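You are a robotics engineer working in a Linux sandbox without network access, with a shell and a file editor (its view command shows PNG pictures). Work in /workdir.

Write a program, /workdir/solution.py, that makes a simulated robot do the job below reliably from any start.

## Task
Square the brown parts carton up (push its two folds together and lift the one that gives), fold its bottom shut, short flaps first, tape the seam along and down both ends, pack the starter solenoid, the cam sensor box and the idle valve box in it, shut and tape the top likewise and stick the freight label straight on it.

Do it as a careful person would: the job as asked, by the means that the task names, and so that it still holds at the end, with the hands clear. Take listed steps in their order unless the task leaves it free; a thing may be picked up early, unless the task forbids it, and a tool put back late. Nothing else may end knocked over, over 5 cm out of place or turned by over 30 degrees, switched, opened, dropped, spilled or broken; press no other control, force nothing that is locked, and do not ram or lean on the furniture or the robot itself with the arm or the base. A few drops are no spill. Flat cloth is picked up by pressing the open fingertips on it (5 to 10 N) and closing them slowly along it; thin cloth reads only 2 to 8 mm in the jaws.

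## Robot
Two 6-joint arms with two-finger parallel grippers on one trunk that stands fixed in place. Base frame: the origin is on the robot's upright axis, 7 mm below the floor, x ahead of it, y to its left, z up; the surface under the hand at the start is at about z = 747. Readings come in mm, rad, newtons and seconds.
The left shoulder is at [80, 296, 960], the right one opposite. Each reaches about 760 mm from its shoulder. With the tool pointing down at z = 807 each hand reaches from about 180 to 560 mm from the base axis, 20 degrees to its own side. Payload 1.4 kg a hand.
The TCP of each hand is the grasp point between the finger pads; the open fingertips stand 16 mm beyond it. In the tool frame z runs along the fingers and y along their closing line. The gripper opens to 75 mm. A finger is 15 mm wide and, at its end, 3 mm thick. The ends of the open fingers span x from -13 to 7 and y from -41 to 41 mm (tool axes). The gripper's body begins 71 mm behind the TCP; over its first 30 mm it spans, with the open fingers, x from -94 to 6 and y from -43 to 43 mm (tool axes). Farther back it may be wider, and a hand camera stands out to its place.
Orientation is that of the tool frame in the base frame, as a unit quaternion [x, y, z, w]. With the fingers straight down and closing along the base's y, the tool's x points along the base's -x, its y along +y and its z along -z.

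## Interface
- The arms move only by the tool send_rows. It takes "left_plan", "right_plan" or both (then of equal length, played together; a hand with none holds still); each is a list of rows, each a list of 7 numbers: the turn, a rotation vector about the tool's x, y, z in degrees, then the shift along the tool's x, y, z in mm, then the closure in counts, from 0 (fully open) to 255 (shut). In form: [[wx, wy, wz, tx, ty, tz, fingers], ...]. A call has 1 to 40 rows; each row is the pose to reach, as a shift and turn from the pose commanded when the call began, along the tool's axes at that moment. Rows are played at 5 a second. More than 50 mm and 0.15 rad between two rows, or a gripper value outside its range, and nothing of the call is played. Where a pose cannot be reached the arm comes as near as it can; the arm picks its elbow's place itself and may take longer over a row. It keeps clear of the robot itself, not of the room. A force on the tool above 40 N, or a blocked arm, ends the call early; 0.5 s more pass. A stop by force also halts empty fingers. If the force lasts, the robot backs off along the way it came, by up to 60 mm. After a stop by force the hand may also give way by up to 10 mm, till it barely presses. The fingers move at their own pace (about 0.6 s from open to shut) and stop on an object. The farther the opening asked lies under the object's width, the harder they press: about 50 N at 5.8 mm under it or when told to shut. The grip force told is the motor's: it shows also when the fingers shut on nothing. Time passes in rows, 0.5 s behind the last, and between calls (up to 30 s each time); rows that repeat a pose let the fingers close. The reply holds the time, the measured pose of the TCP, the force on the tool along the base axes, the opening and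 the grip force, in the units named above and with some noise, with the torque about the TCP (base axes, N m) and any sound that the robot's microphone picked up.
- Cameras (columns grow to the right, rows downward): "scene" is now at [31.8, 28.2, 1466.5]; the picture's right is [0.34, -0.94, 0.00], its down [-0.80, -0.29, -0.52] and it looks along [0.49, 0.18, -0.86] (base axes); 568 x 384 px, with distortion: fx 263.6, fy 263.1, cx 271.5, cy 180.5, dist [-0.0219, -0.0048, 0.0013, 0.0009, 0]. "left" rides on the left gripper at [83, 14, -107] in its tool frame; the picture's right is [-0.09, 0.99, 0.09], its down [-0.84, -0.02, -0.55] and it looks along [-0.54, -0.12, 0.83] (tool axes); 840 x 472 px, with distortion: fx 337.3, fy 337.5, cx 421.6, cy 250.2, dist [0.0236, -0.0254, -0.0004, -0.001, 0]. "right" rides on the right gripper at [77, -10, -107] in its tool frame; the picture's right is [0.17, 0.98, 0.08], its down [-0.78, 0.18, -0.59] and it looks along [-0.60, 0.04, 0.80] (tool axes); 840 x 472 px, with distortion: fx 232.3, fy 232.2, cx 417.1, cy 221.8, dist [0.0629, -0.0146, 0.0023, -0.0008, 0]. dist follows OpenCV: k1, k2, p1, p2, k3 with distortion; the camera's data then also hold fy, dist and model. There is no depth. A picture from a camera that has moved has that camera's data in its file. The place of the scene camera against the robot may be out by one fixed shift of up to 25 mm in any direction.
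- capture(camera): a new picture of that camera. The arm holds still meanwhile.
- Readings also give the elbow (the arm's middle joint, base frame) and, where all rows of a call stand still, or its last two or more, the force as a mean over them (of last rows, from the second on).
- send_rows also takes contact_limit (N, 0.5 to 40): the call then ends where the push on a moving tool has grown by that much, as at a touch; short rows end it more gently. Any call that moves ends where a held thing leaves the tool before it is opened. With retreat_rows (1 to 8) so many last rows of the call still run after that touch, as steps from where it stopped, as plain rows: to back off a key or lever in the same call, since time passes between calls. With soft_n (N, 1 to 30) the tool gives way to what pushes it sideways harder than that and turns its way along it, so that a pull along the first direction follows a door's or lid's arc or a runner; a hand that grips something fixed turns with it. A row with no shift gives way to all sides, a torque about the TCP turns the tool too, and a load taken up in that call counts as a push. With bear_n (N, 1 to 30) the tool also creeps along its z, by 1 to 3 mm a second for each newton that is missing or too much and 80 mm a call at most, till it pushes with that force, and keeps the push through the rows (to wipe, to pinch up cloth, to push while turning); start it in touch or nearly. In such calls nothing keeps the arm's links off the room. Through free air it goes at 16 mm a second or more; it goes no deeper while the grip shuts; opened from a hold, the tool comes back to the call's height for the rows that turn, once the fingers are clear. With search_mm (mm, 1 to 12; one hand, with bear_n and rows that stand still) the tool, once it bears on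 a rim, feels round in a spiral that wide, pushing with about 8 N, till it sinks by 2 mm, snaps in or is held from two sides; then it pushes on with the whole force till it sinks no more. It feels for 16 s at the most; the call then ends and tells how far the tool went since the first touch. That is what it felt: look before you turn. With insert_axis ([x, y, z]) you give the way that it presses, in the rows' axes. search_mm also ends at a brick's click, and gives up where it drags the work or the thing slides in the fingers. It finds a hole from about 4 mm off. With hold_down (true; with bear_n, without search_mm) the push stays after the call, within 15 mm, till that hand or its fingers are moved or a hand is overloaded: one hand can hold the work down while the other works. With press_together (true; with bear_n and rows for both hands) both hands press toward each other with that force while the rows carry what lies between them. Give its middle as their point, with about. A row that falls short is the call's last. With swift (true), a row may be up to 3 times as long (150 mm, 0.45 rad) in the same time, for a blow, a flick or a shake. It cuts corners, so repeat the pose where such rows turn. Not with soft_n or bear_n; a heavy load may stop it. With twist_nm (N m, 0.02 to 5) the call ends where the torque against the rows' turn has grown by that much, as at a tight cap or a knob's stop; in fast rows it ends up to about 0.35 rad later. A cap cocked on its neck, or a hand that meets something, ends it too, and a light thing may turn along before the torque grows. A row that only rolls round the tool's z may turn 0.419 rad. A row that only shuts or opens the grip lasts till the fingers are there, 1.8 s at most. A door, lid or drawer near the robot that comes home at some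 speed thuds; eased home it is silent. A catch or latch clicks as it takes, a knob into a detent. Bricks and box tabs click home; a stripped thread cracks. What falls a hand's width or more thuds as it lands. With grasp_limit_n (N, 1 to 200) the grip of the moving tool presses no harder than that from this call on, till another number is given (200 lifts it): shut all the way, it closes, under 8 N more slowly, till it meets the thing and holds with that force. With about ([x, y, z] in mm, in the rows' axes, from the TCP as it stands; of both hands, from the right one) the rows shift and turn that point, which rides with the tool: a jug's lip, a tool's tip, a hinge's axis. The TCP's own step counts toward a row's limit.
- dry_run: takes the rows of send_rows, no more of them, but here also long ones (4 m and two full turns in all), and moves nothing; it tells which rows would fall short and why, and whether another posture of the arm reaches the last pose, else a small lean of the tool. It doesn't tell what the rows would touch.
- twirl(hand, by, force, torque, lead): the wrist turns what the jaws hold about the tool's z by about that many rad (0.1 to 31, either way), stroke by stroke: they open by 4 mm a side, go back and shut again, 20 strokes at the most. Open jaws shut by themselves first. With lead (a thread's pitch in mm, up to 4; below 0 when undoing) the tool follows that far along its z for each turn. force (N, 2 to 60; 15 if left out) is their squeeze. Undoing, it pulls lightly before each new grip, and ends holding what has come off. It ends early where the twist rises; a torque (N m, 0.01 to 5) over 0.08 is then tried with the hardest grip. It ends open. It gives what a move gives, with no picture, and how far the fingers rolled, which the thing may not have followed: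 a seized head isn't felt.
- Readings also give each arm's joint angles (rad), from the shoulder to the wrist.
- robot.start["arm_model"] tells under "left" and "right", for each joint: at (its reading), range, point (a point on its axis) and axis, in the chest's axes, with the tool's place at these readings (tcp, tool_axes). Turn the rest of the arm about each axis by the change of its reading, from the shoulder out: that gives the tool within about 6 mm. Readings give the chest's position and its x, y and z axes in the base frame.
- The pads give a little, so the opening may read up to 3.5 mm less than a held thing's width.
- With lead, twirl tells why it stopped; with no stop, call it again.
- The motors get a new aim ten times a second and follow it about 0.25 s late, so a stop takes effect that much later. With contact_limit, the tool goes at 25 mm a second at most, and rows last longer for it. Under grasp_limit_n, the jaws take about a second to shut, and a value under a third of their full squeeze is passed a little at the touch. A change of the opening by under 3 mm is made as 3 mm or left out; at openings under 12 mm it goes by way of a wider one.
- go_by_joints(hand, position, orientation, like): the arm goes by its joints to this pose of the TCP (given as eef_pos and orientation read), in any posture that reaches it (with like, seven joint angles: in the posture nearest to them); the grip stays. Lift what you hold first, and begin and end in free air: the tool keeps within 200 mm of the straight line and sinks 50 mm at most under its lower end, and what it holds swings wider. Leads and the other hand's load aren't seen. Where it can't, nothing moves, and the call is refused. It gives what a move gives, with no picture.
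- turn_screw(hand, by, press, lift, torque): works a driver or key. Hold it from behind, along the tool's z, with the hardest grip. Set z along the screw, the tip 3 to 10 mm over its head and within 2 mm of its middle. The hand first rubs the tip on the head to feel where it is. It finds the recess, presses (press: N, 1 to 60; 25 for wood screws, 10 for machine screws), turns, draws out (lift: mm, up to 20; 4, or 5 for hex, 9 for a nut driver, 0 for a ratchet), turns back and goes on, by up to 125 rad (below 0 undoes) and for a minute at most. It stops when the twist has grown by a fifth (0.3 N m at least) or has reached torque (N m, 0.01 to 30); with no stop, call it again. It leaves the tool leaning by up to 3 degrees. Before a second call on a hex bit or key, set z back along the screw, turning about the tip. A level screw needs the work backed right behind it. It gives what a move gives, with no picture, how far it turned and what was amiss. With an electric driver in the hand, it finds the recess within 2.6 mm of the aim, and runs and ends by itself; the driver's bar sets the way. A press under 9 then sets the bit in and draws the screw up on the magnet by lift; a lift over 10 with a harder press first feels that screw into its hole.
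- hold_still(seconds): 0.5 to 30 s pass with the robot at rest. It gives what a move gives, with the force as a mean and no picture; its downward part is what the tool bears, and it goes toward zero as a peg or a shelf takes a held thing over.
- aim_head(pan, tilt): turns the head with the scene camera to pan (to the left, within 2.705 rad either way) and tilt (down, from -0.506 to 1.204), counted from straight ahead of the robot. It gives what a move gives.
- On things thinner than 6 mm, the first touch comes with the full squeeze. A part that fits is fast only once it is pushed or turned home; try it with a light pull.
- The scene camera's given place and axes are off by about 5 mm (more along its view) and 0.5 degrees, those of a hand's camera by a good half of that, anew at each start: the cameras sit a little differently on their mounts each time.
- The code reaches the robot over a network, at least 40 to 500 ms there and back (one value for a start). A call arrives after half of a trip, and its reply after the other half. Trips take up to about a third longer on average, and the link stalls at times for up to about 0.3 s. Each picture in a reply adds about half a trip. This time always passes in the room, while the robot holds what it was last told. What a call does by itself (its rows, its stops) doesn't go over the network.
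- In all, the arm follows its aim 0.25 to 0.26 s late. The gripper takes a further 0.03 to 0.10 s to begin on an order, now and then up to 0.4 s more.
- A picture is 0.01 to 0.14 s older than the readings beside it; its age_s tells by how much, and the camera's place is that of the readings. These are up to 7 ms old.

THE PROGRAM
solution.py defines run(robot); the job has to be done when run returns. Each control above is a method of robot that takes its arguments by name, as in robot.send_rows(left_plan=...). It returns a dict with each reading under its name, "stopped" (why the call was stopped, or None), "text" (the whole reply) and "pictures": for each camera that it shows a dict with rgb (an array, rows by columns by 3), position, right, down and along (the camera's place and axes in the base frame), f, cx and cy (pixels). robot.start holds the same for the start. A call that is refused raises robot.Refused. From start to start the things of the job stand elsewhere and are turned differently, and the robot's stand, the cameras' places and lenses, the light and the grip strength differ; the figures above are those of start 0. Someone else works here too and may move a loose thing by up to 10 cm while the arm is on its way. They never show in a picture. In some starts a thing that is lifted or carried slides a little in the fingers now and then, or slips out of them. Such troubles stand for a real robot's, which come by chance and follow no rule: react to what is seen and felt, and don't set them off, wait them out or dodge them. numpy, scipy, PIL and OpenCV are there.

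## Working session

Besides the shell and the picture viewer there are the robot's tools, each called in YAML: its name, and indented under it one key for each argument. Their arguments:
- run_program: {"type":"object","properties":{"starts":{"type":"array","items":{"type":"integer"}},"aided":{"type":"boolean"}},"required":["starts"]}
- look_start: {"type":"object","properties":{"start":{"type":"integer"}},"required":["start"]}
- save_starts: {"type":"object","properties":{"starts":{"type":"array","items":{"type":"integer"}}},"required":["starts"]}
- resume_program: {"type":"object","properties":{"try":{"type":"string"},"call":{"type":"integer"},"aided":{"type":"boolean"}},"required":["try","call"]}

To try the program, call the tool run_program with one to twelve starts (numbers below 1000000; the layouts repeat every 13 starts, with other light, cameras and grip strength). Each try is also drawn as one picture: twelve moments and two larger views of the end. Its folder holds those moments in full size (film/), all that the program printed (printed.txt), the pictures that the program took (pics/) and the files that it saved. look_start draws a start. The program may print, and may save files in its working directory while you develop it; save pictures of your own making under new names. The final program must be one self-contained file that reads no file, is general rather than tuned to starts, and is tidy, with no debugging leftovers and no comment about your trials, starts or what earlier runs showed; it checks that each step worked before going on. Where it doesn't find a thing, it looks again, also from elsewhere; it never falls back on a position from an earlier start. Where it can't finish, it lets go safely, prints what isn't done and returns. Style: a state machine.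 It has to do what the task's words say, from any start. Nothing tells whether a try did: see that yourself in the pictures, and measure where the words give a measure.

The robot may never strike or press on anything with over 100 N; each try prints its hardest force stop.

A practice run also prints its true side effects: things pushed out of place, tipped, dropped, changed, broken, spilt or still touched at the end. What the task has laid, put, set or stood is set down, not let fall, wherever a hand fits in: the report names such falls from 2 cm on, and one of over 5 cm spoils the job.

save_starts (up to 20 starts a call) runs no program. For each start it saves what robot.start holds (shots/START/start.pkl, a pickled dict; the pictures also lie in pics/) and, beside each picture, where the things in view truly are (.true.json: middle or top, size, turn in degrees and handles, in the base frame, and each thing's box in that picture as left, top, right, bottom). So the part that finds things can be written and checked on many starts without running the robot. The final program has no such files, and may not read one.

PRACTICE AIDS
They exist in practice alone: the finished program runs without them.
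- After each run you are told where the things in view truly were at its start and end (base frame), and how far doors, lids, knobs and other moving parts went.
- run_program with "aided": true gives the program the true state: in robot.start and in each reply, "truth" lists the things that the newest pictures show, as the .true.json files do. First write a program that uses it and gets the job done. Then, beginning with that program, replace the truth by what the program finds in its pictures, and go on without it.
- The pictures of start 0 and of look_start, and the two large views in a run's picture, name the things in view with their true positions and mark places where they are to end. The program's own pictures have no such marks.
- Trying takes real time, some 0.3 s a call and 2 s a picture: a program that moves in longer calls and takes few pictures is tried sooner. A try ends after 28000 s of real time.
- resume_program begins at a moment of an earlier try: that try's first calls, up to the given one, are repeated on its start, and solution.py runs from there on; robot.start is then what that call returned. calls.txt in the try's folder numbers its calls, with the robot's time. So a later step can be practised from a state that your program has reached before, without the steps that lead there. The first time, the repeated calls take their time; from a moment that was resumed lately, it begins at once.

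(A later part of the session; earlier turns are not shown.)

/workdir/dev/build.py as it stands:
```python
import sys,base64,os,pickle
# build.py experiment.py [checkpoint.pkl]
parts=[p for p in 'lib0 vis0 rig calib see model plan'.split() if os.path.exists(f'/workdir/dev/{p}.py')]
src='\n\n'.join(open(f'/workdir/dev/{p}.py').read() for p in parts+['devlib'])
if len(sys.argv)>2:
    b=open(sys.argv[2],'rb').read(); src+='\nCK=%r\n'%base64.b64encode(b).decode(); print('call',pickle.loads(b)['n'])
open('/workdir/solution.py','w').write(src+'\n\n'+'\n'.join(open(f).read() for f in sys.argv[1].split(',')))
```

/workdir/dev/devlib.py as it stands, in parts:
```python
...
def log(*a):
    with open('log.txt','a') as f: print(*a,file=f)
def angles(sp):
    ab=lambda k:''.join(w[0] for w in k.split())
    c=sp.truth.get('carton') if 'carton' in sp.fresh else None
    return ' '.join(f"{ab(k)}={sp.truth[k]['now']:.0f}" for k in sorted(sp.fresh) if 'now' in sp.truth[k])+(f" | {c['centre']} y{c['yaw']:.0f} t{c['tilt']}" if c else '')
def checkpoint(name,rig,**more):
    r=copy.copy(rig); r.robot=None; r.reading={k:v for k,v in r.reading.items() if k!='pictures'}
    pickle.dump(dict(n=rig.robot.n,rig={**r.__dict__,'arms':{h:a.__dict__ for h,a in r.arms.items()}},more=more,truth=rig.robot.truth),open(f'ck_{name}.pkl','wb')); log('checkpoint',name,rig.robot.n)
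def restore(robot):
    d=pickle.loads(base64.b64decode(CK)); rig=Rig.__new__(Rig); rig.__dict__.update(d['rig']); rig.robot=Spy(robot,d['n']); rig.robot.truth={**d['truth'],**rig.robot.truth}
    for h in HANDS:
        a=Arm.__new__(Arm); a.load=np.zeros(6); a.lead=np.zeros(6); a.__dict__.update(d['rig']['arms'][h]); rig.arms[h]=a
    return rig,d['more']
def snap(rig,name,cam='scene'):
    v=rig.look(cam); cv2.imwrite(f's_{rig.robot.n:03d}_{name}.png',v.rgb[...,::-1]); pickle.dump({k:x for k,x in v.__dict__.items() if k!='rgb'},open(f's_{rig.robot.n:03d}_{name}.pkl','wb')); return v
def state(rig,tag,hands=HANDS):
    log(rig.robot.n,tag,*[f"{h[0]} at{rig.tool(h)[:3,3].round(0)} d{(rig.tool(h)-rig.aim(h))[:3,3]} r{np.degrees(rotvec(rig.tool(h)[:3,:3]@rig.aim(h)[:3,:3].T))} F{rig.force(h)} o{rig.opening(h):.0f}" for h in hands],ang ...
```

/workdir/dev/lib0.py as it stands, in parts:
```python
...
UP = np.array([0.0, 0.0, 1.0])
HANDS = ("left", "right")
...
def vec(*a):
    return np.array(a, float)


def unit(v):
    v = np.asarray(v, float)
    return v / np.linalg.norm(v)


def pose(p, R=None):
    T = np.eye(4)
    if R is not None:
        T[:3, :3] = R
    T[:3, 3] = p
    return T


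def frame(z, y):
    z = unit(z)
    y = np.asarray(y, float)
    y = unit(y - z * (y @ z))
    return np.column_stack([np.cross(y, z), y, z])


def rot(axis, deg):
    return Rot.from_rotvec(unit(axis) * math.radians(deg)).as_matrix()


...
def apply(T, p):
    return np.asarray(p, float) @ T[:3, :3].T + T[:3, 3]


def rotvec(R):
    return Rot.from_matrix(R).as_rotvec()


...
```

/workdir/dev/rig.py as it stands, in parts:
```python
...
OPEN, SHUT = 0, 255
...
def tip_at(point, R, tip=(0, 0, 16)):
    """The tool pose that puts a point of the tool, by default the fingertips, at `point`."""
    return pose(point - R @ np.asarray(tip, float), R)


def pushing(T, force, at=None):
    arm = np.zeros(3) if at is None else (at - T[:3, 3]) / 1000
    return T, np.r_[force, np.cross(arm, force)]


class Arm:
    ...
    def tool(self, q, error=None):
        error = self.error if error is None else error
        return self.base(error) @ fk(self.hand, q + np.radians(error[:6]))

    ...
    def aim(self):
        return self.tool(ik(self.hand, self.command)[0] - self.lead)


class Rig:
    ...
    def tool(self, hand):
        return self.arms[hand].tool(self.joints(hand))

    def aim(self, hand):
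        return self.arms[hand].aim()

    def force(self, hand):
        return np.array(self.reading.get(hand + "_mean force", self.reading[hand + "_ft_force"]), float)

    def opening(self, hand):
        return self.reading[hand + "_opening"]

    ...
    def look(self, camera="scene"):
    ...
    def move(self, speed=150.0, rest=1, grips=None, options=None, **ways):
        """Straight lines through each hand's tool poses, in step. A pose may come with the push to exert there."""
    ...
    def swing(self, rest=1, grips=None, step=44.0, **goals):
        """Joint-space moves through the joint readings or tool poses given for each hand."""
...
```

```bash
cd /workdir; ./last
```

```text
/workdir/runs/007_start8
49 down l at[399.   6. 751.] d[-2.5 -0.7  1.8] r[ 0.1 -0.2 -0.2] F[-0.4  0.5  0.9] o0 r at[ 360. -413.  758.] d[-0.7 -0.1  7. ] r[ 0.1  0.3 -0.2] F[0.2 0.  2.7] o0 bbf=0 btf=0 bw=178 fbf=0 ftf=0 lbf=0 ltf=0 lw=2 | [378.0, -123.0, 734.0] y-96 t0
checkpoint down 49
50 2 l at[398.   6. 751.] d[-2.4  2.7  1.2] r[ 0.5  0.1 -0.2] F[-1.2  1.4  3.5] o0 r at[ 361. -407.  753.] d[0.2 0.3 4.5] r[ 0.3  0.1 -0.1] F[ 0.4 -0.6  0.6] o0 bbf=0 btf=0 bw=178 fbf=0 ftf=0 lbf=0 ltf=0 lw=2 | [378.0, -123.0, 734.0] y-96 t0
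51 10 l at[398.   6. 751.] d[-2.4  2.7  1.4] r[ 0.4  0.1 -0.1] F[-1.2  1.2  3.7] o0 r at[ 361. -404.  765.] d[-0.1  0.7 -2.4] r[-0.3  0.5  0.2] F[ 0.7  1.  -1.3] o0 bbf=0 btf=0 bw=178 fbf=0 ftf=0 lbf=0 ltf=0 lw=2 | [378.0, -120.0, 734.0] y-96 t0
52 20 l at[398.   6. 751.] d[-2.4  2.7  1.4] r[ 0.4  0.1 -0.1] F[-0.8  0.7  3.7] o0 r at[ 362. -396.  789.] d[-0.   0.3 -2.3] r[0.1 0.3 0.2] F[ 1.9 -0.8 -0.9] o0 bbf=0 btf=0 bw=178 fbf=0 ftf=0 lbf=0 ltf=0 lw=2 | [378.0, -120.0, 734.0] y-96 t0
53 30 l at[398.   6. 751.] d[-2.4  2.7  1.4] r[ 0.4  0.1 -0.1] F[-0.6  1.   3.7] o0 r at[ 363. -384.  813.] d[-0.8  0.2 -2.2] r[-0.3  0.2  0. ] F[ 2.4 -1.5 -1.1] o0 bbf=0 btf=0 bw=178 fbf=0 ftf=0 lbf=0 ltf=0 lw=2 | [378.0, -120.0, 734.0] y-96 t0
54 45 l at[398.   6. 751.] d[-2.4  2.7  1.4] r[ 0.4  0.1 -0.1] F[0.4 0.3 4. ] o0 r at[ 366. -359.  846.] d[-0.4 -0.9 -1.7] r[-0.   0.2 -0.1] F[-0.1  0.7  0.3] o0 bbf=0 btf=0 bw=178 fbf=0 ftf=0 lbf=0 ltf=0 lw=2 | [378.0, -120.0, 734.0] y-96 t0
55 60 l at[398.   6. 751.] d[-2.4  2.7  1.4] r[ 0.4  0.1 -0.1] F[-0.4  0.2  3.9] o0 r at[ 368. -326.  869.] d[-0.7 -1.3 -2.5] r[-0.3  0.2 -0. ] F[ 1.2 -0.3 -0.1] o0 bbf=0 btf=0 bw=178 fbf=0 ftf=0 lbf=0 ltf=0 lw=2 | [378.0, -120.0, 734.0] y-96 t0
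57 back20 l at[398.   6. 751.] d[-2.4  2.7  1.4] r[ 0.4  0.1 -0.1] F[-1.1  1.3  4.2] o0 r at[ 365. -396.  794.] d[2.6 0.9 2.5] r[-0.1 -0.3  0.3] F[-0.8 -0.8  0.3] o0 bbf=0 btf=0 bw=178 fbf=0 ftf=0 lbf=0 ltf=0 lw=2 | [378.0, -120.0, 734.0] y-96 t0
58 90 l at[398.   6. 751.] d[-2.4  2.7  1.4] r[ 0.4  0.1 -0.1] F[-1.3 -0.1  2.8] o0 r at[ 376. -246.  891.] d[-0.4 -0.7 -1.7] r[-0.   0.2  0.1] F[ 1.3 -1.1  0.2] o0 bbf=0 btf=0 bw=178 fbf=0 ftf=0 lbf=0 ltf=0 lw=2 | [378.0, -120.0, 734.0] y-96 t0
checkpoint 90 59
60 80 l at[398.   6. 751.] d[-2.4  2.7  1.4] r[ 0.4  0.1 -0.1] F[-1.7  0.7  3. ] o0 r at[ 374. -271.  892.] d[-0.3  1.5  1.6] r[ 0.2  0.  -0. ] F[-1.   0.1  0.1] o0 bbf=0 btf=0 bw=178 fbf=0 ftf=0 lbf=0 ltf=0 lw=2 | [378.0, -120.0, 734.0] y-96 t0
61 70 l at[398.   6. 751.] d[-2.4  2.7  1.4] r[ 0.4  0.1 -0.1] F[-0.6  1.6  3.5] o0 r at[ 372. -297.  885.] d[0.4 2.2 1.6] r[-0.1  0.  -0.1] F[-1.6  1.2  0.1] o0 bbf=0 btf=0 bw=178 fbf=0 ftf=0 lbf=0 ltf=0 lw=2 | [378.0, -120.0, 734.0] y-96 t0
62 60 l at[398.   6. 751.] d[-2.5  2.7  1.4] r[ 0.4  0.1 -0.1] F[-0.8  1.1  3.5] o0 r at[ 368. -324.  873.] d[-0.8  1.2  1.3] r[ 0.2 -0.1  0.1] F[ 2.1 -1.3  0.5] o0 bbf=0 btf=0 bw=178 fbf=0 ftf=0 lbf=0 ltf=0 lw=2 | [378.0, -120.0, 734.0] y-96 t0
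63 45 l at[398.   6. 751.] d[-2.4  2.7  1.4] r[ 0.4  0.1 -0.1] F[-0.7  0.8  3.2] o0 r at[ 366. -358.  850.] d[-0.2  0.4  2.6] r[ 0.3 -0.2  0.2] F[-0.2  0.6  0.5] o0 bbf=0 btf=0 bw=178 fbf=0 ftf=0 lbf=0 ltf=0 lw=2 | [378.0, -120.0, 734.0] y-96 t0
64 30 l at[398.   6. 751.] d[-2.4  2.8  1.4] r[ 0.4  0.1 -0.1] F[-0.7  0.5  2.4] o0 r at[ 364. -383.  816.] d[0.9 1.  1.4] r[ 0.  -0.4  0.3] F[ 0.6 -0.1  0.7] o0 bbf=0 btf=0 bw=178 fbf=0 ftf=0 lbf=0 ltf=0 lw=2 | [378.0, -120.0, 734.0] y-96 t0
65 wait bbf=0 btf=0 bw=178 fbf=0 ftf=0 lbf=0 ltf=0 lw=2 | [378.0, -120.0, 734.0] y-96 t0
```

View /tmp/m.jpg

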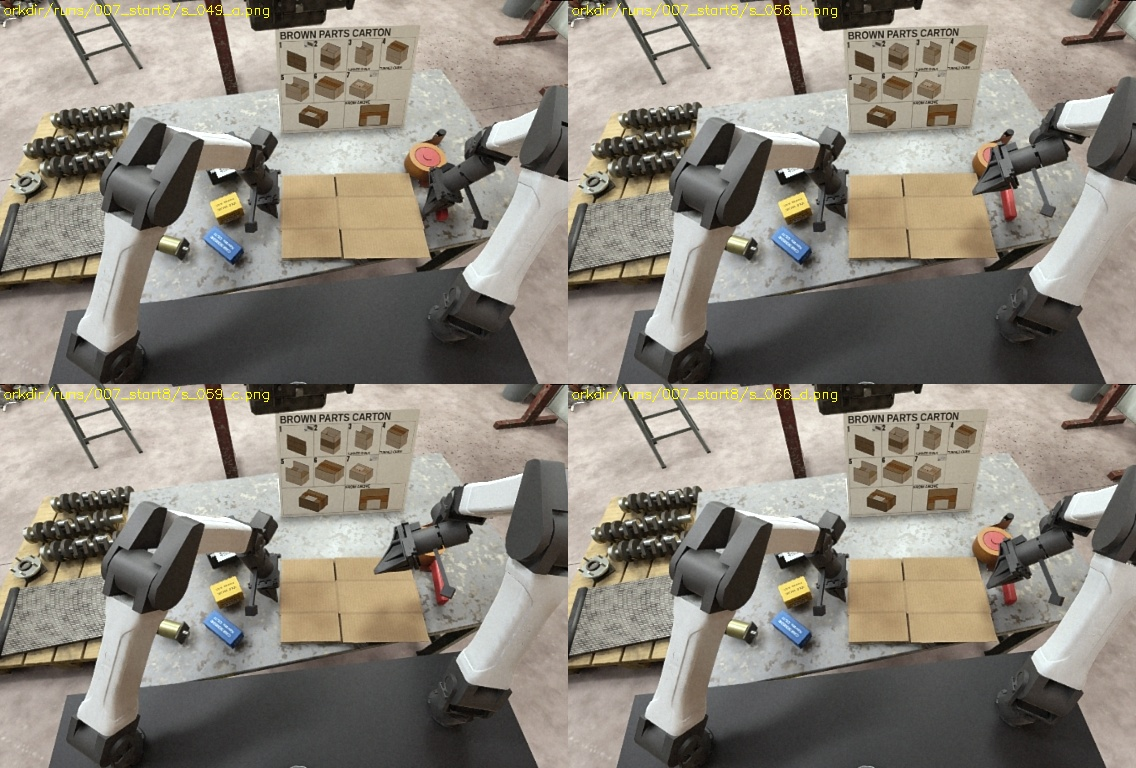

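```bash
cd /workdir; python3 - <<'E'
s=open('dev/devlib.py').read()
a=s.index('def angles'); b=s.index('def checkpoint')
s=s[:a]+'''def angles(sp):
    ab=lambda k:''.join(w[0] for w in k.split()[:2])
    c=sp.truth.get('carton') if 'carton' in sp.fresh else None
    w=[(180-sp.truth[k]['now'] if k[0]=='b' else sp.truth[k]['now']) for k in sorted(sp.fresh) if k.endswith('wall')]
    return (f"W={w[-1]:.0f} " if w else '')+' '.join(f"{ab(k)}={sp.truth[k]['now']:.0f}" for k in sorted(sp.fresh,key=lambda k:k.split()[::-1]) if k.endswith('flap') and abs(sp.truth[k]['now'])>1.5)+(f" |{vec(*c['centre']).astype(int)} y{c['yaw']:.0f} t{c['tilt']}" if c else '')
'''+s[b:]
a=s.index('def state')
s=s[:a]+'''def I(a): return '['+' '.join(str(int(round(x))) for x in a)+']'
def state(rig,tag,hands=HANDS):
    log(rig.robot.n,tag,*[f"{h[0]}{I(rig.tool(h)[:3,3])} d{I((rig.tool(h)-rig.aim(h))[:3,3])} r{I(np.degrees(rotvec(rig.tool(h)[:3,:3]@rig.aim(h)[:3,:3].T)))} F{I(rig.force(h))}"+(f" o{rig.opening(h):.1f}" if 0.4<rig.opening(h)<74 else '') for h in hands],angles(rig.robot))
'''
open('dev/devlib.py','w').write(s)
E
cat > dev/e5.py <<'E'
def run(robot):
    rig,M=restore(robot)
    C=pose([380.7,-204.4,rig.table],rot(UP,-95.5))@pose([-195,0,0])   # origin at left fold
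    u,v=C[:3,0],C[:3,1]; P=lambda a,b,c:apply(C,[a,b,c])
    def tilt(deg): return frame(rot(v,deg)@-UP,-u)   # + : fingers point toward -u
    def fold(th): return P(230+160*math.cos(math.radians(th))+1,0,160*math.sin(math.radians(th))+3)
    F=5
    def right(th): 
        t=min(10+th*0.6,60); R=tilt(t); s=min(7+th*0.3,14)
        return pushing(tip_at(fold(th),R,(0,3+s*0.23,16-s)),F*unit(P(0,0,0)-fold(th)))
    def left(th):
        return pushing(tip_at(P(-5,0,0),tilt(-max(0,min(45,th-60)))),-3*UP+u*F*(unit(fold(th)-P(0,0,0))@u))
    rig.swing(grips=dict(left=SHUT,right=SHUT),left=tip_at(P(-12,0,100),tilt(0)),right=tip_at(P(400,0,100),tilt(10)))
    rig.move(left=tip_at(P(-12,0,0),tilt(0)),right=tip_at(P(400,0,0),tilt(10)),rest=2)
    state(rig,'down')
    for th in (2,10,20,30,45,60):
        rig.move(speed=60,left=left(th),right=right(th)); state(rig,th)
    snap(rig,'b')
    rig.move(speed=80,left=[left(t) for t in (75,90)],right=[right(t) for t in (75,90)]); state(rig,90);snap(rig,'c')
    checkpoint('90',rig)
    F=0
    for th in (90,80,70,60,45,30):
        rig.move(speed=80,right=right(th)); state(rig,th,['right'])
    rig.robot.hold_still(seconds=10); state(rig,'wait',[])
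    snap(rig,'d')
E
python3 dev/build.py dev/e5.py runs/006_start8/ck_cal.pkl
```

```text
call 46
```

resume_program:
  try: "runs/006_start8"
  call: 46
  aided: true

```text
start 8: the program ran to its end; ended at 130 s after 19 calls; force stops 0; side effects: wj carton left is still touched; wj carton right is still touched; picture: runs/008_start8/film.png
truly, at the start (base frame, mm): brown parts carton middle [378.0, -123.0, 734.0], turned -96.0 degrees; starter solenoid middle [320.0, 281.0, 756.0], turned 68.0 degrees; brown parts carton inside top [334.0, -118.0, 816.0], turned -96.0 degrees; cam sensor box middle [309.0, 148.0, 752.0], turned 46.0 degrees; idle valve box middle [412.0, 137.0, 757.0], turned 110.0 degrees; freight label middle [549.0, 137.0, 808.0], turned -69.0 degrees; brown parts carton left wall middle [382.0, -88.0, 741.0], turned to 2.0 degrees (shut 90.0, open 0.0); brown parts carton front bottom flap middle [287.0, -113.0, 734.0], turned to 0.0 degrees (shut 90.0, open 0.0); brown parts carton left bottom flap middle [295.0, -79.0, 741.0], turned to 0.0 degrees (shut 90.0, open 0.0); brown parts carton back wall middle [362.0, -282.0, 744.0], turned to 178.0 degrees (shut 90.0, open 0.0); brown parts carton front top flap middle [469.0, -132.0, 734.0], turned to 0.0 degrees (shut 90.0, open 0.0); brown parts carton left top flap middle [469.0, -97.0, 741.0], turned to 0.0 degrees (shut 90.0, open 0.0); brown parts carton back bottom flap middle [271.0, -272.0, 744.0], turned to 0.0 degrees (shut 90.0, open 0.0); brown parts carton back top flap middle [453.0, -291.0, 744.0], turned to 0.0 degrees (shut 90.0, open 0.0); label feeder middle [574.0, 146.0, 770.0], turned -69.0 degrees; red tape gun middle [470.0, -464.0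, 761.0], turned -20.0 degrees
truly, at the end (base frame, mm): starter solenoid middle [320.0, 281.0, 756.0], turned 68.0 degrees; brown parts carton inside top [344.0, -97.0, 845.0], turned -94.0 degrees; cam sensor box middle [309.0, 148.0, 752.0], turned 46.0 degrees; idle valve box middle [412.0, 137.0, 757.0], turned 110.0 degrees; freight label middle [549.0, 137.0, 808.0], turned -69.0 degrees; brown parts carton right wall middle [373.0, -310.0, 824.0], turned to 2.0 degrees (shut 90.0, open 0.0); brown parts carton left wall middle [389.0, -88.0, 763.0], turned to 2.0 degrees (shut 90.0, open 0.0); brown parts carton right bottom flap middle [286.0, -303.0, 824.0], turned to -0.0 degrees (shut 90.0, open 0.0); brown parts carton back wall middle [375.0, -274.0, 821.0], turned to 178.0 degrees (shut 90.0, open 0.0); brown parts carton left bottom flap middle [302.0, -82.0, 763.0], turned to 0.0 degrees (shut 90.0, open 0.0); brown parts carton left top flap middle [476.0, -95.0, 763.0], turned to 0.0 degrees (shut 90.0, open 0.0); brown parts carton back bottom flap middle [284.0, -267.0, 821.0], turned to 0.0 degrees (shut 90.0, open 0.0); brown parts carton front bottom flap middle [295.0, -117.0, 766.0], turned to 0.0 degrees (shut 90.0, open 0.0); brown parts carton front top flap middle [478.0, -130.0, 767.0], turned to 0.4 degrees (shut 90.0, open 0.0); brown parts carton back top flap middle [466.0, -281.0, 821.0], turned to 0.0 degrees (shut 90.0, open 0.0); red tape gun middle [470.0, -464.0, 761.0], turned -19.0 degrees
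truly, parts that move: brown parts carton left wall turns from 90 (shut) to 0 (open) degrees: 2 at the start, 2 to 2 on the way, 2 at the end; brown parts carton front bottom flap turns from 90 (shut) to 0 (open) degrees: 0 at the start, 0 to 0 on the way, 0 at the end; brown parts carton left bottom flap turns from 90 (shut) to 0 (open) degrees: 0 at the start, 0 to 0 on the way, 0 at the end; brown parts carton back wall turns from 90 (shut) to 0 (open) degrees: 178 at the start, 178 to 178 on the way, 178 at the end; brown parts carton front top flap turns from 90 (shut) to 0 (open) degrees: 0 at the start, 0 to 0.4 on the way, 0.4 at the end; brown parts carton left top flap turns from 90 (shut) to 0 (open) degrees: 0 at the start, 0 to 0 on the way, 0 at the end; brown parts carton back bottom flap turns from 90 (shut) to 0 (open) degrees: 0 at the start, 0 to 0 on the way, 0 at the end; brown parts carton back top flap turns from 90 (shut) to 0 (open) degrees: 0 at the start, 0 to 0 on the way, 0 at the end
```

```bash
cd /workdir; ./last 3
```

```text
/workdir/runs/008_start8
48 down l[399 1 753] d[-2 -1 3] r[0 0 0] F[0 1 0] r[361 -412 754] d[0 -1 4] r[0 0 0] F[-1 0 1] W=2 
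49 2 l[398 -6 753] d[-2 -1 3] r[-1 0 0] F[2 3 4] r[360 -399 752] d[-1 7 2] r[2 0 0] F[-2 -4 3] W=2 
50 10 l[398 -6 753] d[-2 -1 3] r[-1 0 0] F[-1 6 4] r[359 -399 767] d[-2 5 -3] r[1 1 0] F[0 -3 -1] W=2 
51 20 l[398 -6 753] d[-2 -1 3] r[-1 0 0] F[-2 5 4] r[362 -398 788] d[0 -2 -5] r[-1 0 0] F[0 -4 0] W=2 
52 30 l[398 -6 753] d[-2 -1 3] r[-1 0 0] F[-2 6 2] r[364 -396 810] d[1 -12 -7] r[-3 0 1] F[-2 -6 0] W=2 
53 45 l[398 -5 753] d[-2 0 3] r[0 0 0] F[0 6 3] r[372 -391 836] d[6 -32 -13] r[-8 -2 1] F[-1 -10 2] W=2 
54 60 l[401 7 753] d[1 13 3] r[2 0 0] F[-1 8 3] r[381 -374 852] d[12 -48 -20] r[-12 -4 1] F[0 -14 3] W=2 
56 90 l[406 30 751] d[5 27 3] r[5 0 2] F[0 11 8] r[437 -345 863] d[60 -100 -30] r[-24 -18 -2] F[2 -27 8] W=2 
checkpoint 90 57
58 90 r[437 -344 868] d[60 -98 -25] r[-23 -19 -3] F[2 -26 8] W=2 
59 80 r[410 -348 867] d[36 -75 -24] r[-19 -13 -1] F[0 -22 6] W=2 
60 70 r[369 -305 880] d[-3 -4 -4] r[-1 0 1] F[0 0 -1] W=2 
61 60 r[368 -326 872] d[-1 0 0] r[0 0 0] F[-1 0 0] W=2 
62 45 r[367 -360 848] d[1 -1 0] r[0 0 1] F[0 0 0] W=2 
63 30 r[364 -386 817] d[1 -2 1] r[0 0 0] F[1 -1 0] W=2 
64 wait W=2 
```

View /tmp/m.jpg

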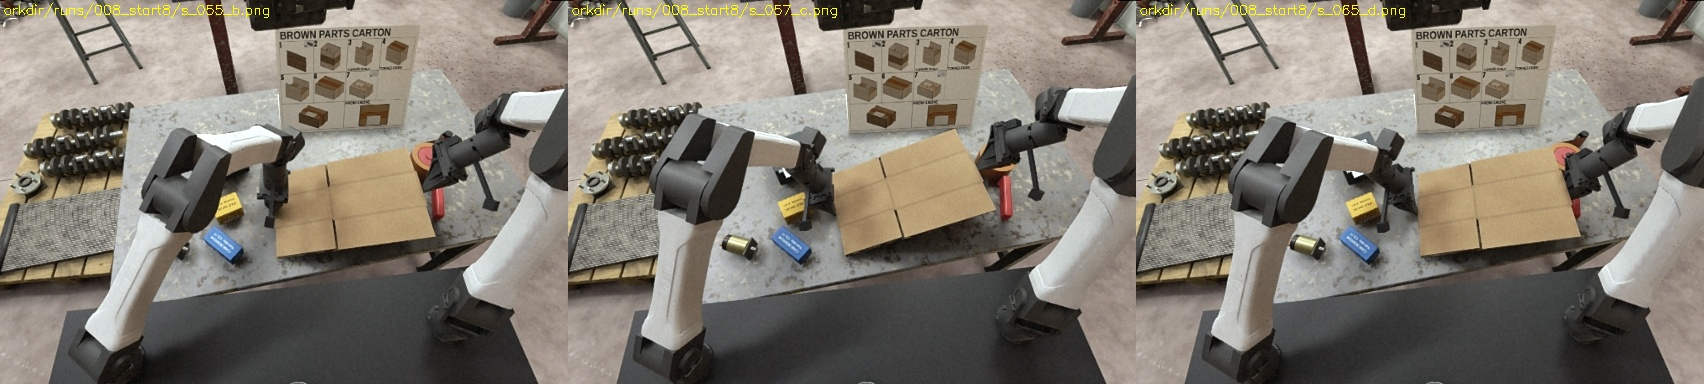

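```bash
cd /workdir; sed -i 's/W={w\[-1\]:.0f}/W={w[-1]:.1f}/' dev/devlib.py; cat > dev/e5.py <<'E'
def run(robot):
    rig,M=restore(robot)
    C=pose([380.7,-204.4,rig.table],rot(UP,-95.5))@pose([-195,0,0])   # origin at left fold
    u,v=C[:3,0],C[:3,1]; P=lambda a,b,c:apply(C,[a,b,c])
    def tilt(deg): return frame(rot(v,deg)@-UP,-u)   # + : fingers point toward -u
    W=lambda: rig.robot.truth['left wall']['now']
    rig.look()
    rig.swing(grips=dict(left=SHUT,right=SHUT),left=tip_at(P(-12,0,100),tilt(-30)),right=tip_at(P(400,0,100),tilt(0)))
    for tl,tr,z in ((-33,0,0),(-33,28,7),(-33,28,5),(-13,13,0)):
        rig.move(left=tip_at(P(-12,0,20),tilt(tl)),right=tip_at(P(402,0,20),tilt(tr)),rest=0)
        rig.move(left=pushing(tip_at(P(-12,0,0),tilt(tl)),-1*UP),right=tip_at(P(402,0,z-2),tilt(tr)),rest=2)
        state(rig,('down',tl,tr,z))
        for F,dz in ((4,0),(6,12),(12,12),(18,12),(24,12),(30,12)):
            a,b=P(-3,0,0),P(394,0,z+dz)
            rig.move(speed=100,left=pushing(tip_at(a,tilt(tl)),F*u-2*UP,a),right=pushing(tip_at(b,tilt(tr)),-F*u+UP*F*dz/300,b)); state(rig,F)
            if W()>4: 
                snap(rig,'gave'); return
        rig.move(speed=100,left=tip_at(P(-3,0,0),tilt(tl)),right=tip_at(P(394,0,z),tilt(tr)))
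    snap(rig,'d')
E
python3 dev/build.py dev/e5.py runs/006_start8/ck_cal.pkl
```

```text
call 46
```

resume_program:
  try: "runs/006_start8"
  call: 46
  aided: true

```text
start 8: the program ran to its end; ended at 104 s after 10 calls; force stops 0; side effects: wj carton is still touched; wj carton back is still touched; picture: runs/009_start8/film.png
truly, at the start (base frame, mm): brown parts carton middle [378.0, -123.0, 734.0], turned -96.0 degrees; starter solenoid middle [320.0, 281.0, 756.0], turned 68.0 degrees; brown parts carton inside top [334.0, -118.0, 816.0], turned -96.0 degrees; cam sensor box middle [309.0, 148.0, 752.0], turned 46.0 degrees; idle valve box middle [412.0, 137.0, 757.0], turned 110.0 degrees; freight label middle [549.0, 137.0, 808.0], turned -69.0 degrees; brown parts carton left wall middle [382.0, -88.0, 741.0], turned to 2.0 degrees (shut 90.0, open 0.0); brown parts carton front bottom flap middle [287.0, -113.0, 734.0], turned to 0.0 degrees (shut 90.0, open 0.0); brown parts carton left bottom flap middle [295.0, -79.0, 741.0], turned to 0.0 degrees (shut 90.0, open 0.0); brown parts carton back wall middle [362.0, -282.0, 744.0], turned to 178.0 degrees (shut 90.0, open 0.0); brown parts carton front top flap middle [469.0, -132.0, 734.0], turned to 0.0 degrees (shut 90.0, open 0.0); brown parts carton left top flap middle [469.0, -97.0, 741.0], turned to 0.0 degrees (shut 90.0, open 0.0); brown parts carton back bottom flap middle [271.0, -272.0, 744.0], turned to 0.0 degrees (shut 90.0, open 0.0); brown parts carton back top flap middle [453.0, -291.0, 744.0], turned to 0.0 degrees (shut 90.0, open 0.0); label feeder middle [574.0, 146.0, 770.0], turned -69.0 degrees; red tape gun middle [470.0, -464.0, 761.0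], turned -20.0 degrees
truly, at the end (base frame, mm): starter solenoid middle [320.0, 281.0, 756.0], turned 68.0 degrees; brown parts carton inside top [335.0, -116.0, 816.0], turned -96.0 degrees; cam sensor box middle [309.0, 148.0, 752.0], turned 46.0 degrees; idle valve box middle [412.0, 137.0, 757.0], turned 110.0 degrees; freight label middle [549.0, 137.0, 808.0], turned -69.0 degrees; brown parts carton right wall middle [359.0, -314.0, 745.0], turned to 7.3 degrees (shut 90.0, open 0.0); brown parts carton left wall middle [383.0, -85.0, 748.0], turned to 7.3 degrees (shut 90.0, open 0.0); brown parts carton right bottom flap middle [272.0, -305.0, 744.0], turned to -0.0 degrees (shut 90.0, open 0.0); brown parts carton back wall middle [363.0, -278.0, 759.0], turned to 172.7 degrees (shut 90.0, open 0.0); brown parts carton left bottom flap middle [296.0, -76.0, 748.0], turned to -0.0 degrees (shut 90.0, open 0.0); brown parts carton left top flap middle [470.0, -94.0, 748.0], turned to -0.0 degrees (shut 90.0, open 0.0); brown parts carton back bottom flap middle [272.0, -269.0, 759.0], turned to -0.0 degrees (shut 90.0, open 0.0); brown parts carton front bottom flap middle [288.0, -111.0, 734.0], turned to 0.0 degrees (shut 90.0, open 0.0); brown parts carton back top flap middle [454.0, -288.0, 759.0], turned to -0.0 degrees (shut 90.0, open 0.0); brown parts carton front top flap middle [470.0, -130.0, 734.0], turned to 0.0 degrees (shut 90.0, open 0.0); red tape gun middle [470.0, -464.0, 761.0], turned -20.0 degrees
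truly, parts that move: brown parts carton left wall turns from 90 (shut) to 0 (open) degrees: 2 at the start, 2 to 7.3 on the way, 7.3 at the end; brown parts carton front bottom flap turns from 90 (shut) to 0 (open) degrees: 0 at the start, 0 to 0 on the way, 0 at the end; brown parts carton left bottom flap turns from 90 (shut) to 0 (open) degrees: 0 at the start, 0 to 0 on the way, -0 at the end; brown parts carton back wall turns from 90 (shut) to 0 (open) degrees: 178 at the start, 172.7 to 178 on the way, 172.7 at the end; brown parts carton front top flap turns from 90 (shut) to 0 (open) degrees: 0 at the start, 0 to 0 on the way, 0 at the end; brown parts carton left top flap turns from 90 (shut) to 0 (open) degrees: 0 at the start, 0 to 0 on the way, -0 at the end; brown parts carton back bottom flap turns from 90 (shut) to 0 (open) degrees: 0 at the start, 0 to 0 on the way, -0 at the end; brown parts carton back top flap turns from 90 (shut) to 0 (open) degrees: 0 at the start, 0 to 0 on the way, -0 at the end
```

```bash
cd /workdir; ./last 3
```

```text
/workdir/runs/009_start8
50 ('down', -33, 0, 0) l[400 10 749] d[-2 -1 2] r[0 0 0] F[-2 1 3] r[362 -409 750] d[1 1 2] r[0 0 0] F[0 0 1] W=2.0 
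51 4 l[400 1 750] d[-1 0 2] r[-1 0 0] F[-1 4 1] r[361 -399 749] d[-1 3 -1] r[2 0 0] F[-1 -4 -1] W=2.0 
52 6 l[400 1 750] d[-1 -1 2] r[-1 0 0] F[-1 7 2] r[361 -398 760] d[-1 5 -2] r[2 0 0] F[-1 -6 -1] W=2.0 
53 12 l[399 -1 751] d[-1 -2 3] r[-1 0 -1] F[0 11 1] r[361 -396 761] d[0 6 -1] r[2 0 0] F[-2 -10 0] W=2.0 
54 18 l[399 -2 752] d[-2 -3 4] r[-1 0 -1] F[1 17 2] r[363 -395 764] d[1 8 1] r[3 0 0] F[-2 -17 1] W=2.0 
55 24 l[398 -3 752] d[-2 -5 5] r[-1 0 -1] F[2 23 1] r[363 -393 765] d[1 10 2] r[3 0 0] F[-2 -24 1] W=7.3 
```

```bash
cd /workdir; cat > dev/e5.py <<'E'
def run(robot):
    rig,M=restore(robot)
    C=pose([380.7,-204.4,rig.table],rot(UP,-95.5))@pose([-195,0,0])   # origin at left fold
    u,v=C[:3,0],C[:3,1]; P=lambda a,b,c:apply(C,[a,b,c])
    def tilt(deg): return frame(rot(v,deg)@-UP,-u)   # + : fingers point toward -u
    rig.look()
    rig.swing(grips=dict(left=SHUT,right=SHUT),left=tip_at(P(-12,0,100),tilt(-30)),right=tip_at(P(400,0,100),tilt(0)))
    rig.move(left=pushing(tip_at(P(-12,0,0),tilt(-33)),-1*UP),right=tip_at(P(402,0,-2),tilt(0)),rest=2)
    def fold(th): return P(230+160*math.cos(math.radians(th))+1,0,160*math.sin(math.radians(th))+3)
    def keys(th,F,down=2):
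        a=P(-3,0,0); d=unit(fold(th)-a); s=min(9+th*0.2,16)
        return pushing(tip_at(a,tilt(-min(55,max(33,th-65)))),F*u*(d@u)-down*UP,a),pushing(tip_at(fold(th),tilt(min(55,max(0,th-8)*0.65)),(0,3+s*0.2,16-s)),-F*d,fold(th))
    def go(*K,tag=None):
        k=[keys(*x) for x in K]; rig.move(speed=80,left=[x[0] for x in k],right=[x[1] for x in k]); state(rig,K[-1])
    go((2,4),(6,6),(6,24))
    for k in ((10,20),(15,14),(22,10),(30,8),(45,6),(60,5),(75,4),(90,4)): go(k)
    snap(rig,'c'); checkpoint('90',rig)
    for k in ((90,0),(80,0),(70,0),(60,0),(50,0)): go(k)
    rig.robot.hold_still(seconds=10); state(rig,'wait',[])
    go((70,0),(90,3),(100,3)); go((110,3)); go((120,3)); snap(rig,'c')
    go((110,0),(100,0),(90,0)); go((80,0),(70,0),(60,0))
    rig.robot.hold_still(seconds=10); state(rig,'wait',[])
    snap(rig,'d')
E
python3 dev/build.py dev/e5.py runs/006_start8/ck_cal.pkl
```

```text
call 46
```

resume_program:
  try: "runs/006_start8"
  call: 46
  aided: true

```text
start 8: the program ran to its end; ended at 155 s after 27 calls; force stops 0; side effects: wj carton right is still touched; wj carton left is still touched; picture: runs/010_start8/film.png
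truly, at the start (base frame, mm): brown parts carton middle [378.0, -123.0, 734.0], turned -96.0 degrees; starter solenoid middle [320.0, 281.0, 756.0], turned 68.0 degrees; brown parts carton inside top [334.0, -118.0, 816.0], turned -96.0 degrees; cam sensor box middle [309.0, 148.0, 752.0], turned 46.0 degrees; idle valve box middle [412.0, 137.0, 757.0], turned 110.0 degrees; freight label middle [549.0, 137.0, 808.0], turned -69.0 degrees; brown parts carton left wall middle [382.0, -88.0, 741.0], turned to 2.0 degrees (shut 90.0, open 0.0); brown parts carton front bottom flap middle [287.0, -113.0, 734.0], turned to 0.0 degrees (shut 90.0, open 0.0); brown parts carton left bottom flap middle [295.0, -79.0, 741.0], turned to 0.0 degrees (shut 90.0, open 0.0); brown parts carton back wall middle [362.0, -282.0, 744.0], turned to 178.0 degrees (shut 90.0, open 0.0); brown parts carton front top flap middle [469.0, -132.0, 734.0], turned to 0.0 degrees (shut 90.0, open 0.0); brown parts carton left top flap middle [469.0, -97.0, 741.0], turned to 0.0 degrees (shut 90.0, open 0.0); brown parts carton back bottom flap middle [271.0, -272.0, 744.0], turned to 0.0 degrees (shut 90.0, open 0.0); brown parts carton back top flap middle [453.0, -291.0, 744.0], turned to 0.0 degrees (shut 90.0, open 0.0); label feeder middle [574.0, 146.0, 770.0], turned -69.0 degrees; red tape gun middle [470.0, -464.0, 761.0], turned -20.0 degrees
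truly, at the end (base frame, mm): brown parts carton middle [386.0, -113.0, 781.0], turned -93.0 degrees; starter solenoid middle [320.0, 281.0, 756.0], turned 68.0 degrees; brown parts carton inside top [343.0, -78.0, 855.0], turned -93.0 degrees; cam sensor box middle [309.0, 148.0, 752.0], turned 46.0 degrees; idle valve box middle [411.0, 141.0, 757.0], turned 108.0 degrees; freight label middle [549.0, 137.0, 808.0], turned -69.0 degrees; brown parts carton right wall middle [377.0, -273.0, 887.0], turned to 23.9 degrees (shut 90.0, open 0.0); brown parts carton left wall middle [388.0, -60.0, 796.0], turned to 23.9 degrees (shut 90.0, open 0.0); brown parts carton right bottom flap middle [290.0, -268.0, 887.0], turned to -0.0 degrees (shut 90.0, open 0.0); brown parts carton back wall middle [380.0, -219.0, 903.0], turned to 156.1 degrees (shut 90.0, open 0.0); brown parts carton left bottom flap middle [301.0, -55.0, 796.0], turned to 0.0 degrees (shut 90.0, open 0.0); brown parts carton left top flap middle [476.0, -64.0, 796.0], turned to 0.0 degrees (shut 90.0, open 0.0); brown parts carton right top flap middle [465.0, -277.0, 887.0], turned to 0.1 degrees (shut 90.0, open 0.0); brown parts carton back bottom flap middle [289.0, -214.0, 903.0], turned to 0.0 degrees (shut 90.0, open 0.0); brown parts carton front bottom flap middle [294.0, -109.0, 781.0], turned to 0.1 degrees (shut 90.0, open 0.0); brown parts carton back top flap middle [471.0, -224.0, 903.0], turned to 0.0 degrees (shut 90.0, open 0.0)
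truly, parts that move: brown parts carton left wall turns from 90 (shut) to 0 (open) degrees: 2 at the start, 2 to 60.2 on the way, 23.9 at the end; brown parts carton front bottom flap turns from 90 (shut) to 0 (open) degrees: 0 at the start, 0 to 0.1 on the way, 0.1 at the end; brown parts carton left bottom flap turns from 90 (shut) to 0 (open) degrees: 0 at the start, 0 to 0 on the way, 0 at the end; brown parts carton back wall turns from 90 (shut) to 0 (open) degrees: 178 at the start, 119.8 to 178 on the way, 156.1 at the end; brown parts carton front top flap turns from 90 (shut) to 0 (open) degrees: 0 at the start, 0 to 0 on the way, 0 at the end; brown parts carton left top flap turns from 90 (shut) to 0 (open) degrees: 0 at the start, 0 to 0 on the way, 0 at the end; brown parts carton back bottom flap turns from 90 (shut) to 0 (open) degrees: 0 at the start, 0 to 0 on the way, 0 at the end; brown parts carton back top flap turns from 90 (shut) to 0 (open) degrees: 0 at the start, 0 to 0 on the way, 0 at the end
```

```bash
cd /workdir; ./last 3
```

```text
/workdir/runs/010_start8
50 (6, 24) l[398 -3 753] d[-2 -4 5] r[-2 0 -1] F[3 25 3] r[362 -393 759] d[0 10 -1] r[3 0 0] F[-1 -23 2] W=5.3 
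51 (10, 20) l[399 -2 752] d[-1 -4 4] r[-1 1 -1] F[2 17 1] r[361 -394 767] d[-1 9 -3] r[1 0 0] F[-2 -17 1] W=8.3 
52 (15, 14) l[400 -1 751] d[0 -3 3] r[-1 0 0] F[1 12 1] r[359 -393 778] d[-3 6 -4] r[0 1 0] F[-1 -11 0] W=12.1 
53 (22, 10) l[401 -1 750] d[0 -2 3] r[-1 0 0] F[0 10 4] r[359 -393 794] d[-4 1 -5] r[0 1 0] F[0 -8 0] W=13.3 
54 (30, 8) l[401 0 750] d[0 -2 3] r[-1 0 0] F[1 9 3] r[362 -391 812] d[-1 -7 -5] r[-3 1 0] F[-1 -9 1] W=13.3 
55 (45, 6) l[401 1 750] d[1 -1 2] r[0 0 0] F[1 7 3] r[367 -369 842] d[2 -11 -6] r[-3 0 1] F[-2 -8 2] W=37.8 
56 (60, 5) l[401 1 750] d[1 0 2] r[0 0 0] F[0 5 3] r[371 -322 870] d[2 3 -2] r[0 0 0] F[0 -2 1] W=60.2 
57 (75, 4) l[401 1 750] d[1 0 2] r[0 0 0] F[1 4 2] r[373 -284 884] d[0 2 -4] r[0 0 0] F[1 -1 0] W=49.5 
58 (90, 4) l[401 1 750] d[1 0 2] r[0 0 0] F[1 3 2] r[377 -246 889] d[0 -2 -3] r[-1 -1 1] F[0 -2 1] W=35.9 
checkpoint 90 59
60 (90, 0) l[402 2 749] d[1 1 1] r[0 0 0] F[-2 1 4] r[377 -245 891] d[0 -1 -2] r[-1 0 0] F[0 0 0] W=32.6  |[ 384 -109  790] y-95 t29
61 (80, 0) l[402 2 749] d[1 1 2] r[0 0 0] F[-1 1 1] r[373 -270 889] d[-1 2 -2] r[0 1 0] F[0 1 -2] W=32.6  |[ 384 -111  786] y-94 t26
62 (70, 0) l[402 2 749] d[1 1 2] r[0 0 0] F[0 0 3] r[371 -299 881] d[-1 1 -2] r[0 0 0] F[0 0 -1] W=32.6  |[ 384 -114  779] y-95 t23
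63 (60, 0) l[402 2 749] d[1 1 2] r[0 0 0] F[1 1 3] r[369 -324 872] d[0 1 0] r[0 0 0] F[-1 0 0] W=32.7  |[ 383 -117  768] y-95 t17
64 (50, 0) l[402 2 749] d[1 1 2] r[0 0 0] F[-1 0 4] r[368 -349 858] d[1 -1 1] r[0 0 0] F[0 -1 0] W=32.7  |[ 383 -119  757] y-95 t11
65 wait W=32.7  |[ 383 -119  757] y-95 t11
66 (100, 3) l[401 2 750] d[1 0 2] r[0 0 0] F[1 2 0] r[380 -218 886] d[0 -2 -4] r[-1 0 0] F[1 -1 1] W=27.0  |[ 384 -102  801] y-95 t35
67 (110, 3) l[402 5 748] d[1 1 2] r[0 0 0] F[0 2 1] r[384 -200 887] d[2 -11 4] r[-1 1 -1] F[0 -11 6] W=21.4  |[386 -96 807] y-94 t39
68 (120, 3) l[402 6 745] d[1 0 2] r[0 0 0] F[0 3 4] r[385 -164 869] d[0 0 -2] r[0 0 0] F[1 0 1] W=22.3  |[387 -91 814] y-94 t44
70 (90, 0) l[403 1 749] d[2 0 1] r[-1 0 0] F[1 2 4] r[375 -243 892] d[-1 1 -1] r[0 0 0] F[0 0 0] W=22.4 
71 (60, 0) l[403 1 749] d[2 0 1] r[-1 0 0] F[1 1 4] r[368 -324 872] d[-1 1 0] r[0 0 0] F[0 0 -1] W=23.9 
72 wait W=23.9 
```

View /tmp/m.jpg

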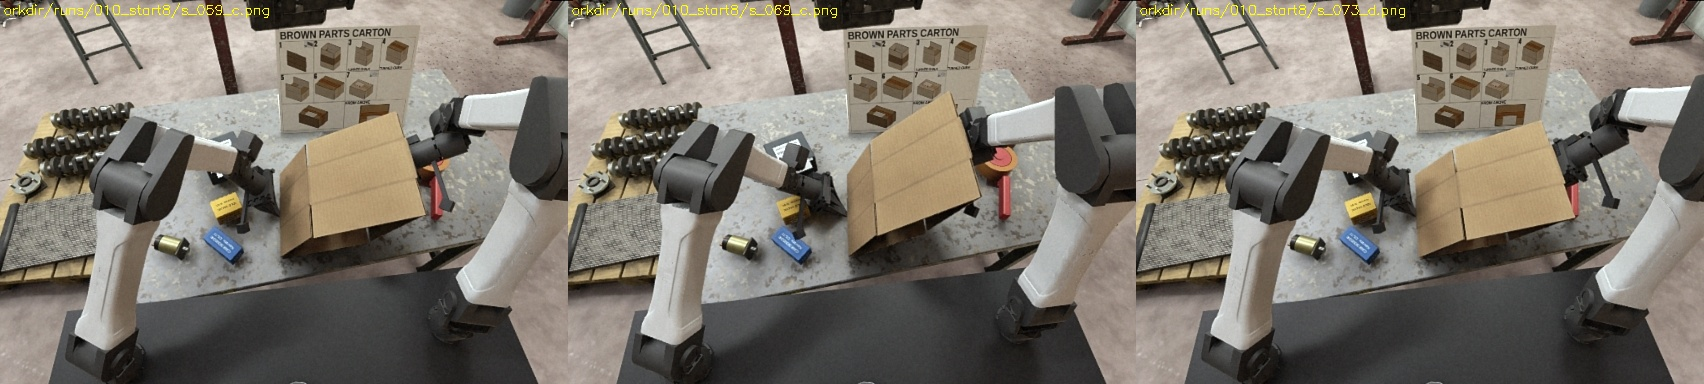

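```bash
cd /workdir; cat > dev/e5.py <<'E'
def run(robot):
    rig,M=restore(robot)
    C=pose([380.7,-204.4,rig.table],rot(UP,-95.5))@pose([-195,0,0])   # origin at left fold
    u,v=C[:3,0],C[:3,1]; P=lambda a,b,c:apply(C,[a,b,c])
    def tilt(deg): return frame(rot(v,deg)@-UP,-u)   # + : fingers point toward -u
    rig.look()
    rig.swing(grips=dict(left=SHUT,right=SHUT),left=tip_at(P(-12,0,100),tilt(-30)),right=tip_at(P(400,0,100),tilt(0)))
    rig.move(left=pushing(tip_at(P(-12,0,0),tilt(-33)),-1*UP),right=tip_at(P(402,0,-2),tilt(0)),rest=2)
    def fold(th): return P(230+160*math.cos(math.radians(th))+1,0,160*math.sin(math.radians(th))+3)
    def keys(th,F,down=2):
        a=P(-3,0,0); d=unit(fold(th)-a); s=min(9+th*0.15,18)
        return pushing(tip_at(a,tilt(-min(42,max(33,th-70)))),F*u*(d@u)-down*UP,a),pushing(tip_at(fold(th),tilt(-min(25,max(0,th-30)*0.35)),(0,3+s*0.2,16-s)),-F*d,fold(th))
    def go(*K,left=True):
        k=[keys(*x) for x in K]
        rig.move(speed=80,right=[x[1] for x in k],**(dict(left=[x[0] for x in k]) if left else {})); state(rig,K[-1],HANDS if left else ['right'])
    go((2,4),(6,6),(6,24),(10,22),(15,18),(22,13),(30,9))
    for k in ((45,6),(60,5),(75,4),(90,4)): go(k)
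    snap(rig,'c'); checkpoint('90',rig)
    go((100,4),(110,4))
    rig.move(left=tip_at(P(-90,0,110),tilt(-42))); state(rig,'left off',['right'])
    for th in (125,140,155): go((th,4),left=False)
    snap(rig,'c'); checkpoint('155',rig)
    for th in (140,125,110,95,80,65): go((th,0),left=False)
    rig.robot.hold_still(seconds=10); state(rig,'wait',[])
    snap(rig,'d')
E
python3 dev/build.py dev/e5.py runs/006_start8/ck_cal.pkl
```

```text
call 46
```

resume_program:
  try: "runs/006_start8"
  call: 46
  aided: true

```text
start 8: the program ran to its end; ended at 138 s after 23 calls; force stops 0; side effects: none; picture: runs/011_start8/film.png
truly, at the start (base frame, mm): brown parts carton middle [378.0, -123.0, 734.0], turned -96.0 degrees; starter solenoid middle [320.0, 281.0, 756.0], turned 68.0 degrees; brown parts carton inside top [334.0, -118.0, 816.0], turned -96.0 degrees; cam sensor box middle [309.0, 148.0, 752.0], turned 46.0 degrees; idle valve box middle [412.0, 137.0, 757.0], turned 110.0 degrees; freight label middle [549.0, 137.0, 808.0], turned -69.0 degrees; brown parts carton left wall middle [382.0, -88.0, 741.0], turned to 2.0 degrees (shut 90.0, open 0.0); brown parts carton front bottom flap middle [287.0, -113.0, 734.0], turned to 0.0 degrees (shut 90.0, open 0.0); brown parts carton left bottom flap middle [295.0, -79.0, 741.0], turned to 0.0 degrees (shut 90.0, open 0.0); brown parts carton back wall middle [362.0, -282.0, 744.0], turned to 178.0 degrees (shut 90.0, open 0.0); brown parts carton front top flap middle [469.0, -132.0, 734.0], turned to 0.0 degrees (shut 90.0, open 0.0); brown parts carton left top flap middle [469.0, -97.0, 741.0], turned to 0.0 degrees (shut 90.0, open 0.0); brown parts carton back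 bottom flap middle [271.0, -272.0, 744.0], turned to 0.0 degrees (shut 90.0, open 0.0); brown parts carton back top flap middle [453.0, -291.0, 744.0], turned to 0.0 degrees (shut 90.0, open 0.0); label feeder middle [574.0, 146.0, 770.0], turned -69.0 degrees; red tape gun middle [470.0, -464.0, 761.0], turned -20.0 degrees
truly, at the end (base frame, mm): brown parts carton middle [381.0, -123.0, 734.0], turned -96.0 degrees; starter solenoid middle [320.0, 281.0, 756.0], turned 68.0 degrees; cam sensor box middle [309.0, 148.0, 752.0], turned 46.0 degrees; idle valve box middle [412.0, 138.0, 757.0], turned 109.0 degrees; freight label middle [549.0, 137.0, 808.0], turned -69.0 degrees; brown parts carton right wall middle [369.0, -242.0, 816.0], turned to 88.2 degrees (shut 90.0, open 0.0); brown parts carton left wall middle [393.0, -10.0, 816.0], turned to 88.2 degrees (shut 90.0, open 0.0); brown parts carton right bottom flap middle [282.0, -233.0, 816.0], turned to -0.0 degrees (shut 90.0, open 0.0); brown parts carton right top flap middle [456.0, -251.0, 816.0], turned to -0.0 degrees (shut 90.0, open 0.0); brown parts carton left bottom flap middle [306.0, 0.0, 816.0], turned to 0.0 degrees (shut 90.0, open 0.0); brown parts carton left top flap middle [480.0, -19.0, 816.0], turned to 1.3 degrees (shut 90.0, open 0.0); brown parts carton back wall middle [380.0, -128.0, 898.0], turned to 91.8 degrees (shut 90.0, open 0.0); brown parts carton back bottom flap middle [290.0, -119.0, 898.0], turned to 0.0 degrees (shut 90.0, open 0.0); label feeder middle [574.0, 146.0, 770.0], turned -69.0 degrees; brown parts carton back top flap middle [471.0, -137.0, 898.0], turned to 0.0 degrees (shut 90.0, open 0.0); red tape gun middle [470.0, -464.0, 761.0], turned -20.0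 degrees
truly, parts that move: brown parts carton left wall turns from 90 (shut) to 0 (open) degrees: 2 at the start, 2 to 135 on the way, 88.2 at the end; brown parts carton front bottom flap turns from 90 (shut) to 0 (open) degrees: 0 at the start, 0 to 0 on the way, 0 at the end; brown parts carton left bottom flap turns from 90 (shut) to 0 (open) degrees: 0 at the start, 0 to 0 on the way, 0 at the end; brown parts carton back wall turns from 90 (shut) to 0 (open) degrees: 178 at the start, 45 to 178 on the way, 91.8 at the end; brown parts carton front top flap turns from 90 (shut) to 0 (open) degrees: 0 at the start, 0 to 0 on the way, 0 at the end; brown parts carton left top flap turns from 90 (shut) to 0 (open) degrees: 0 at the start, 0 to 3.4 on the way, 1.3 at the end; brown parts carton back bottom flap turns from 90 (shut) to 0 (open) degrees: 0 at the start, 0 to 0 on the way, 0 at the end; brown parts carton back top flap turns from 90 (shut) to 0 (open) degrees: 0 at the start, 0 to 0 on the way, 0 at the end
```

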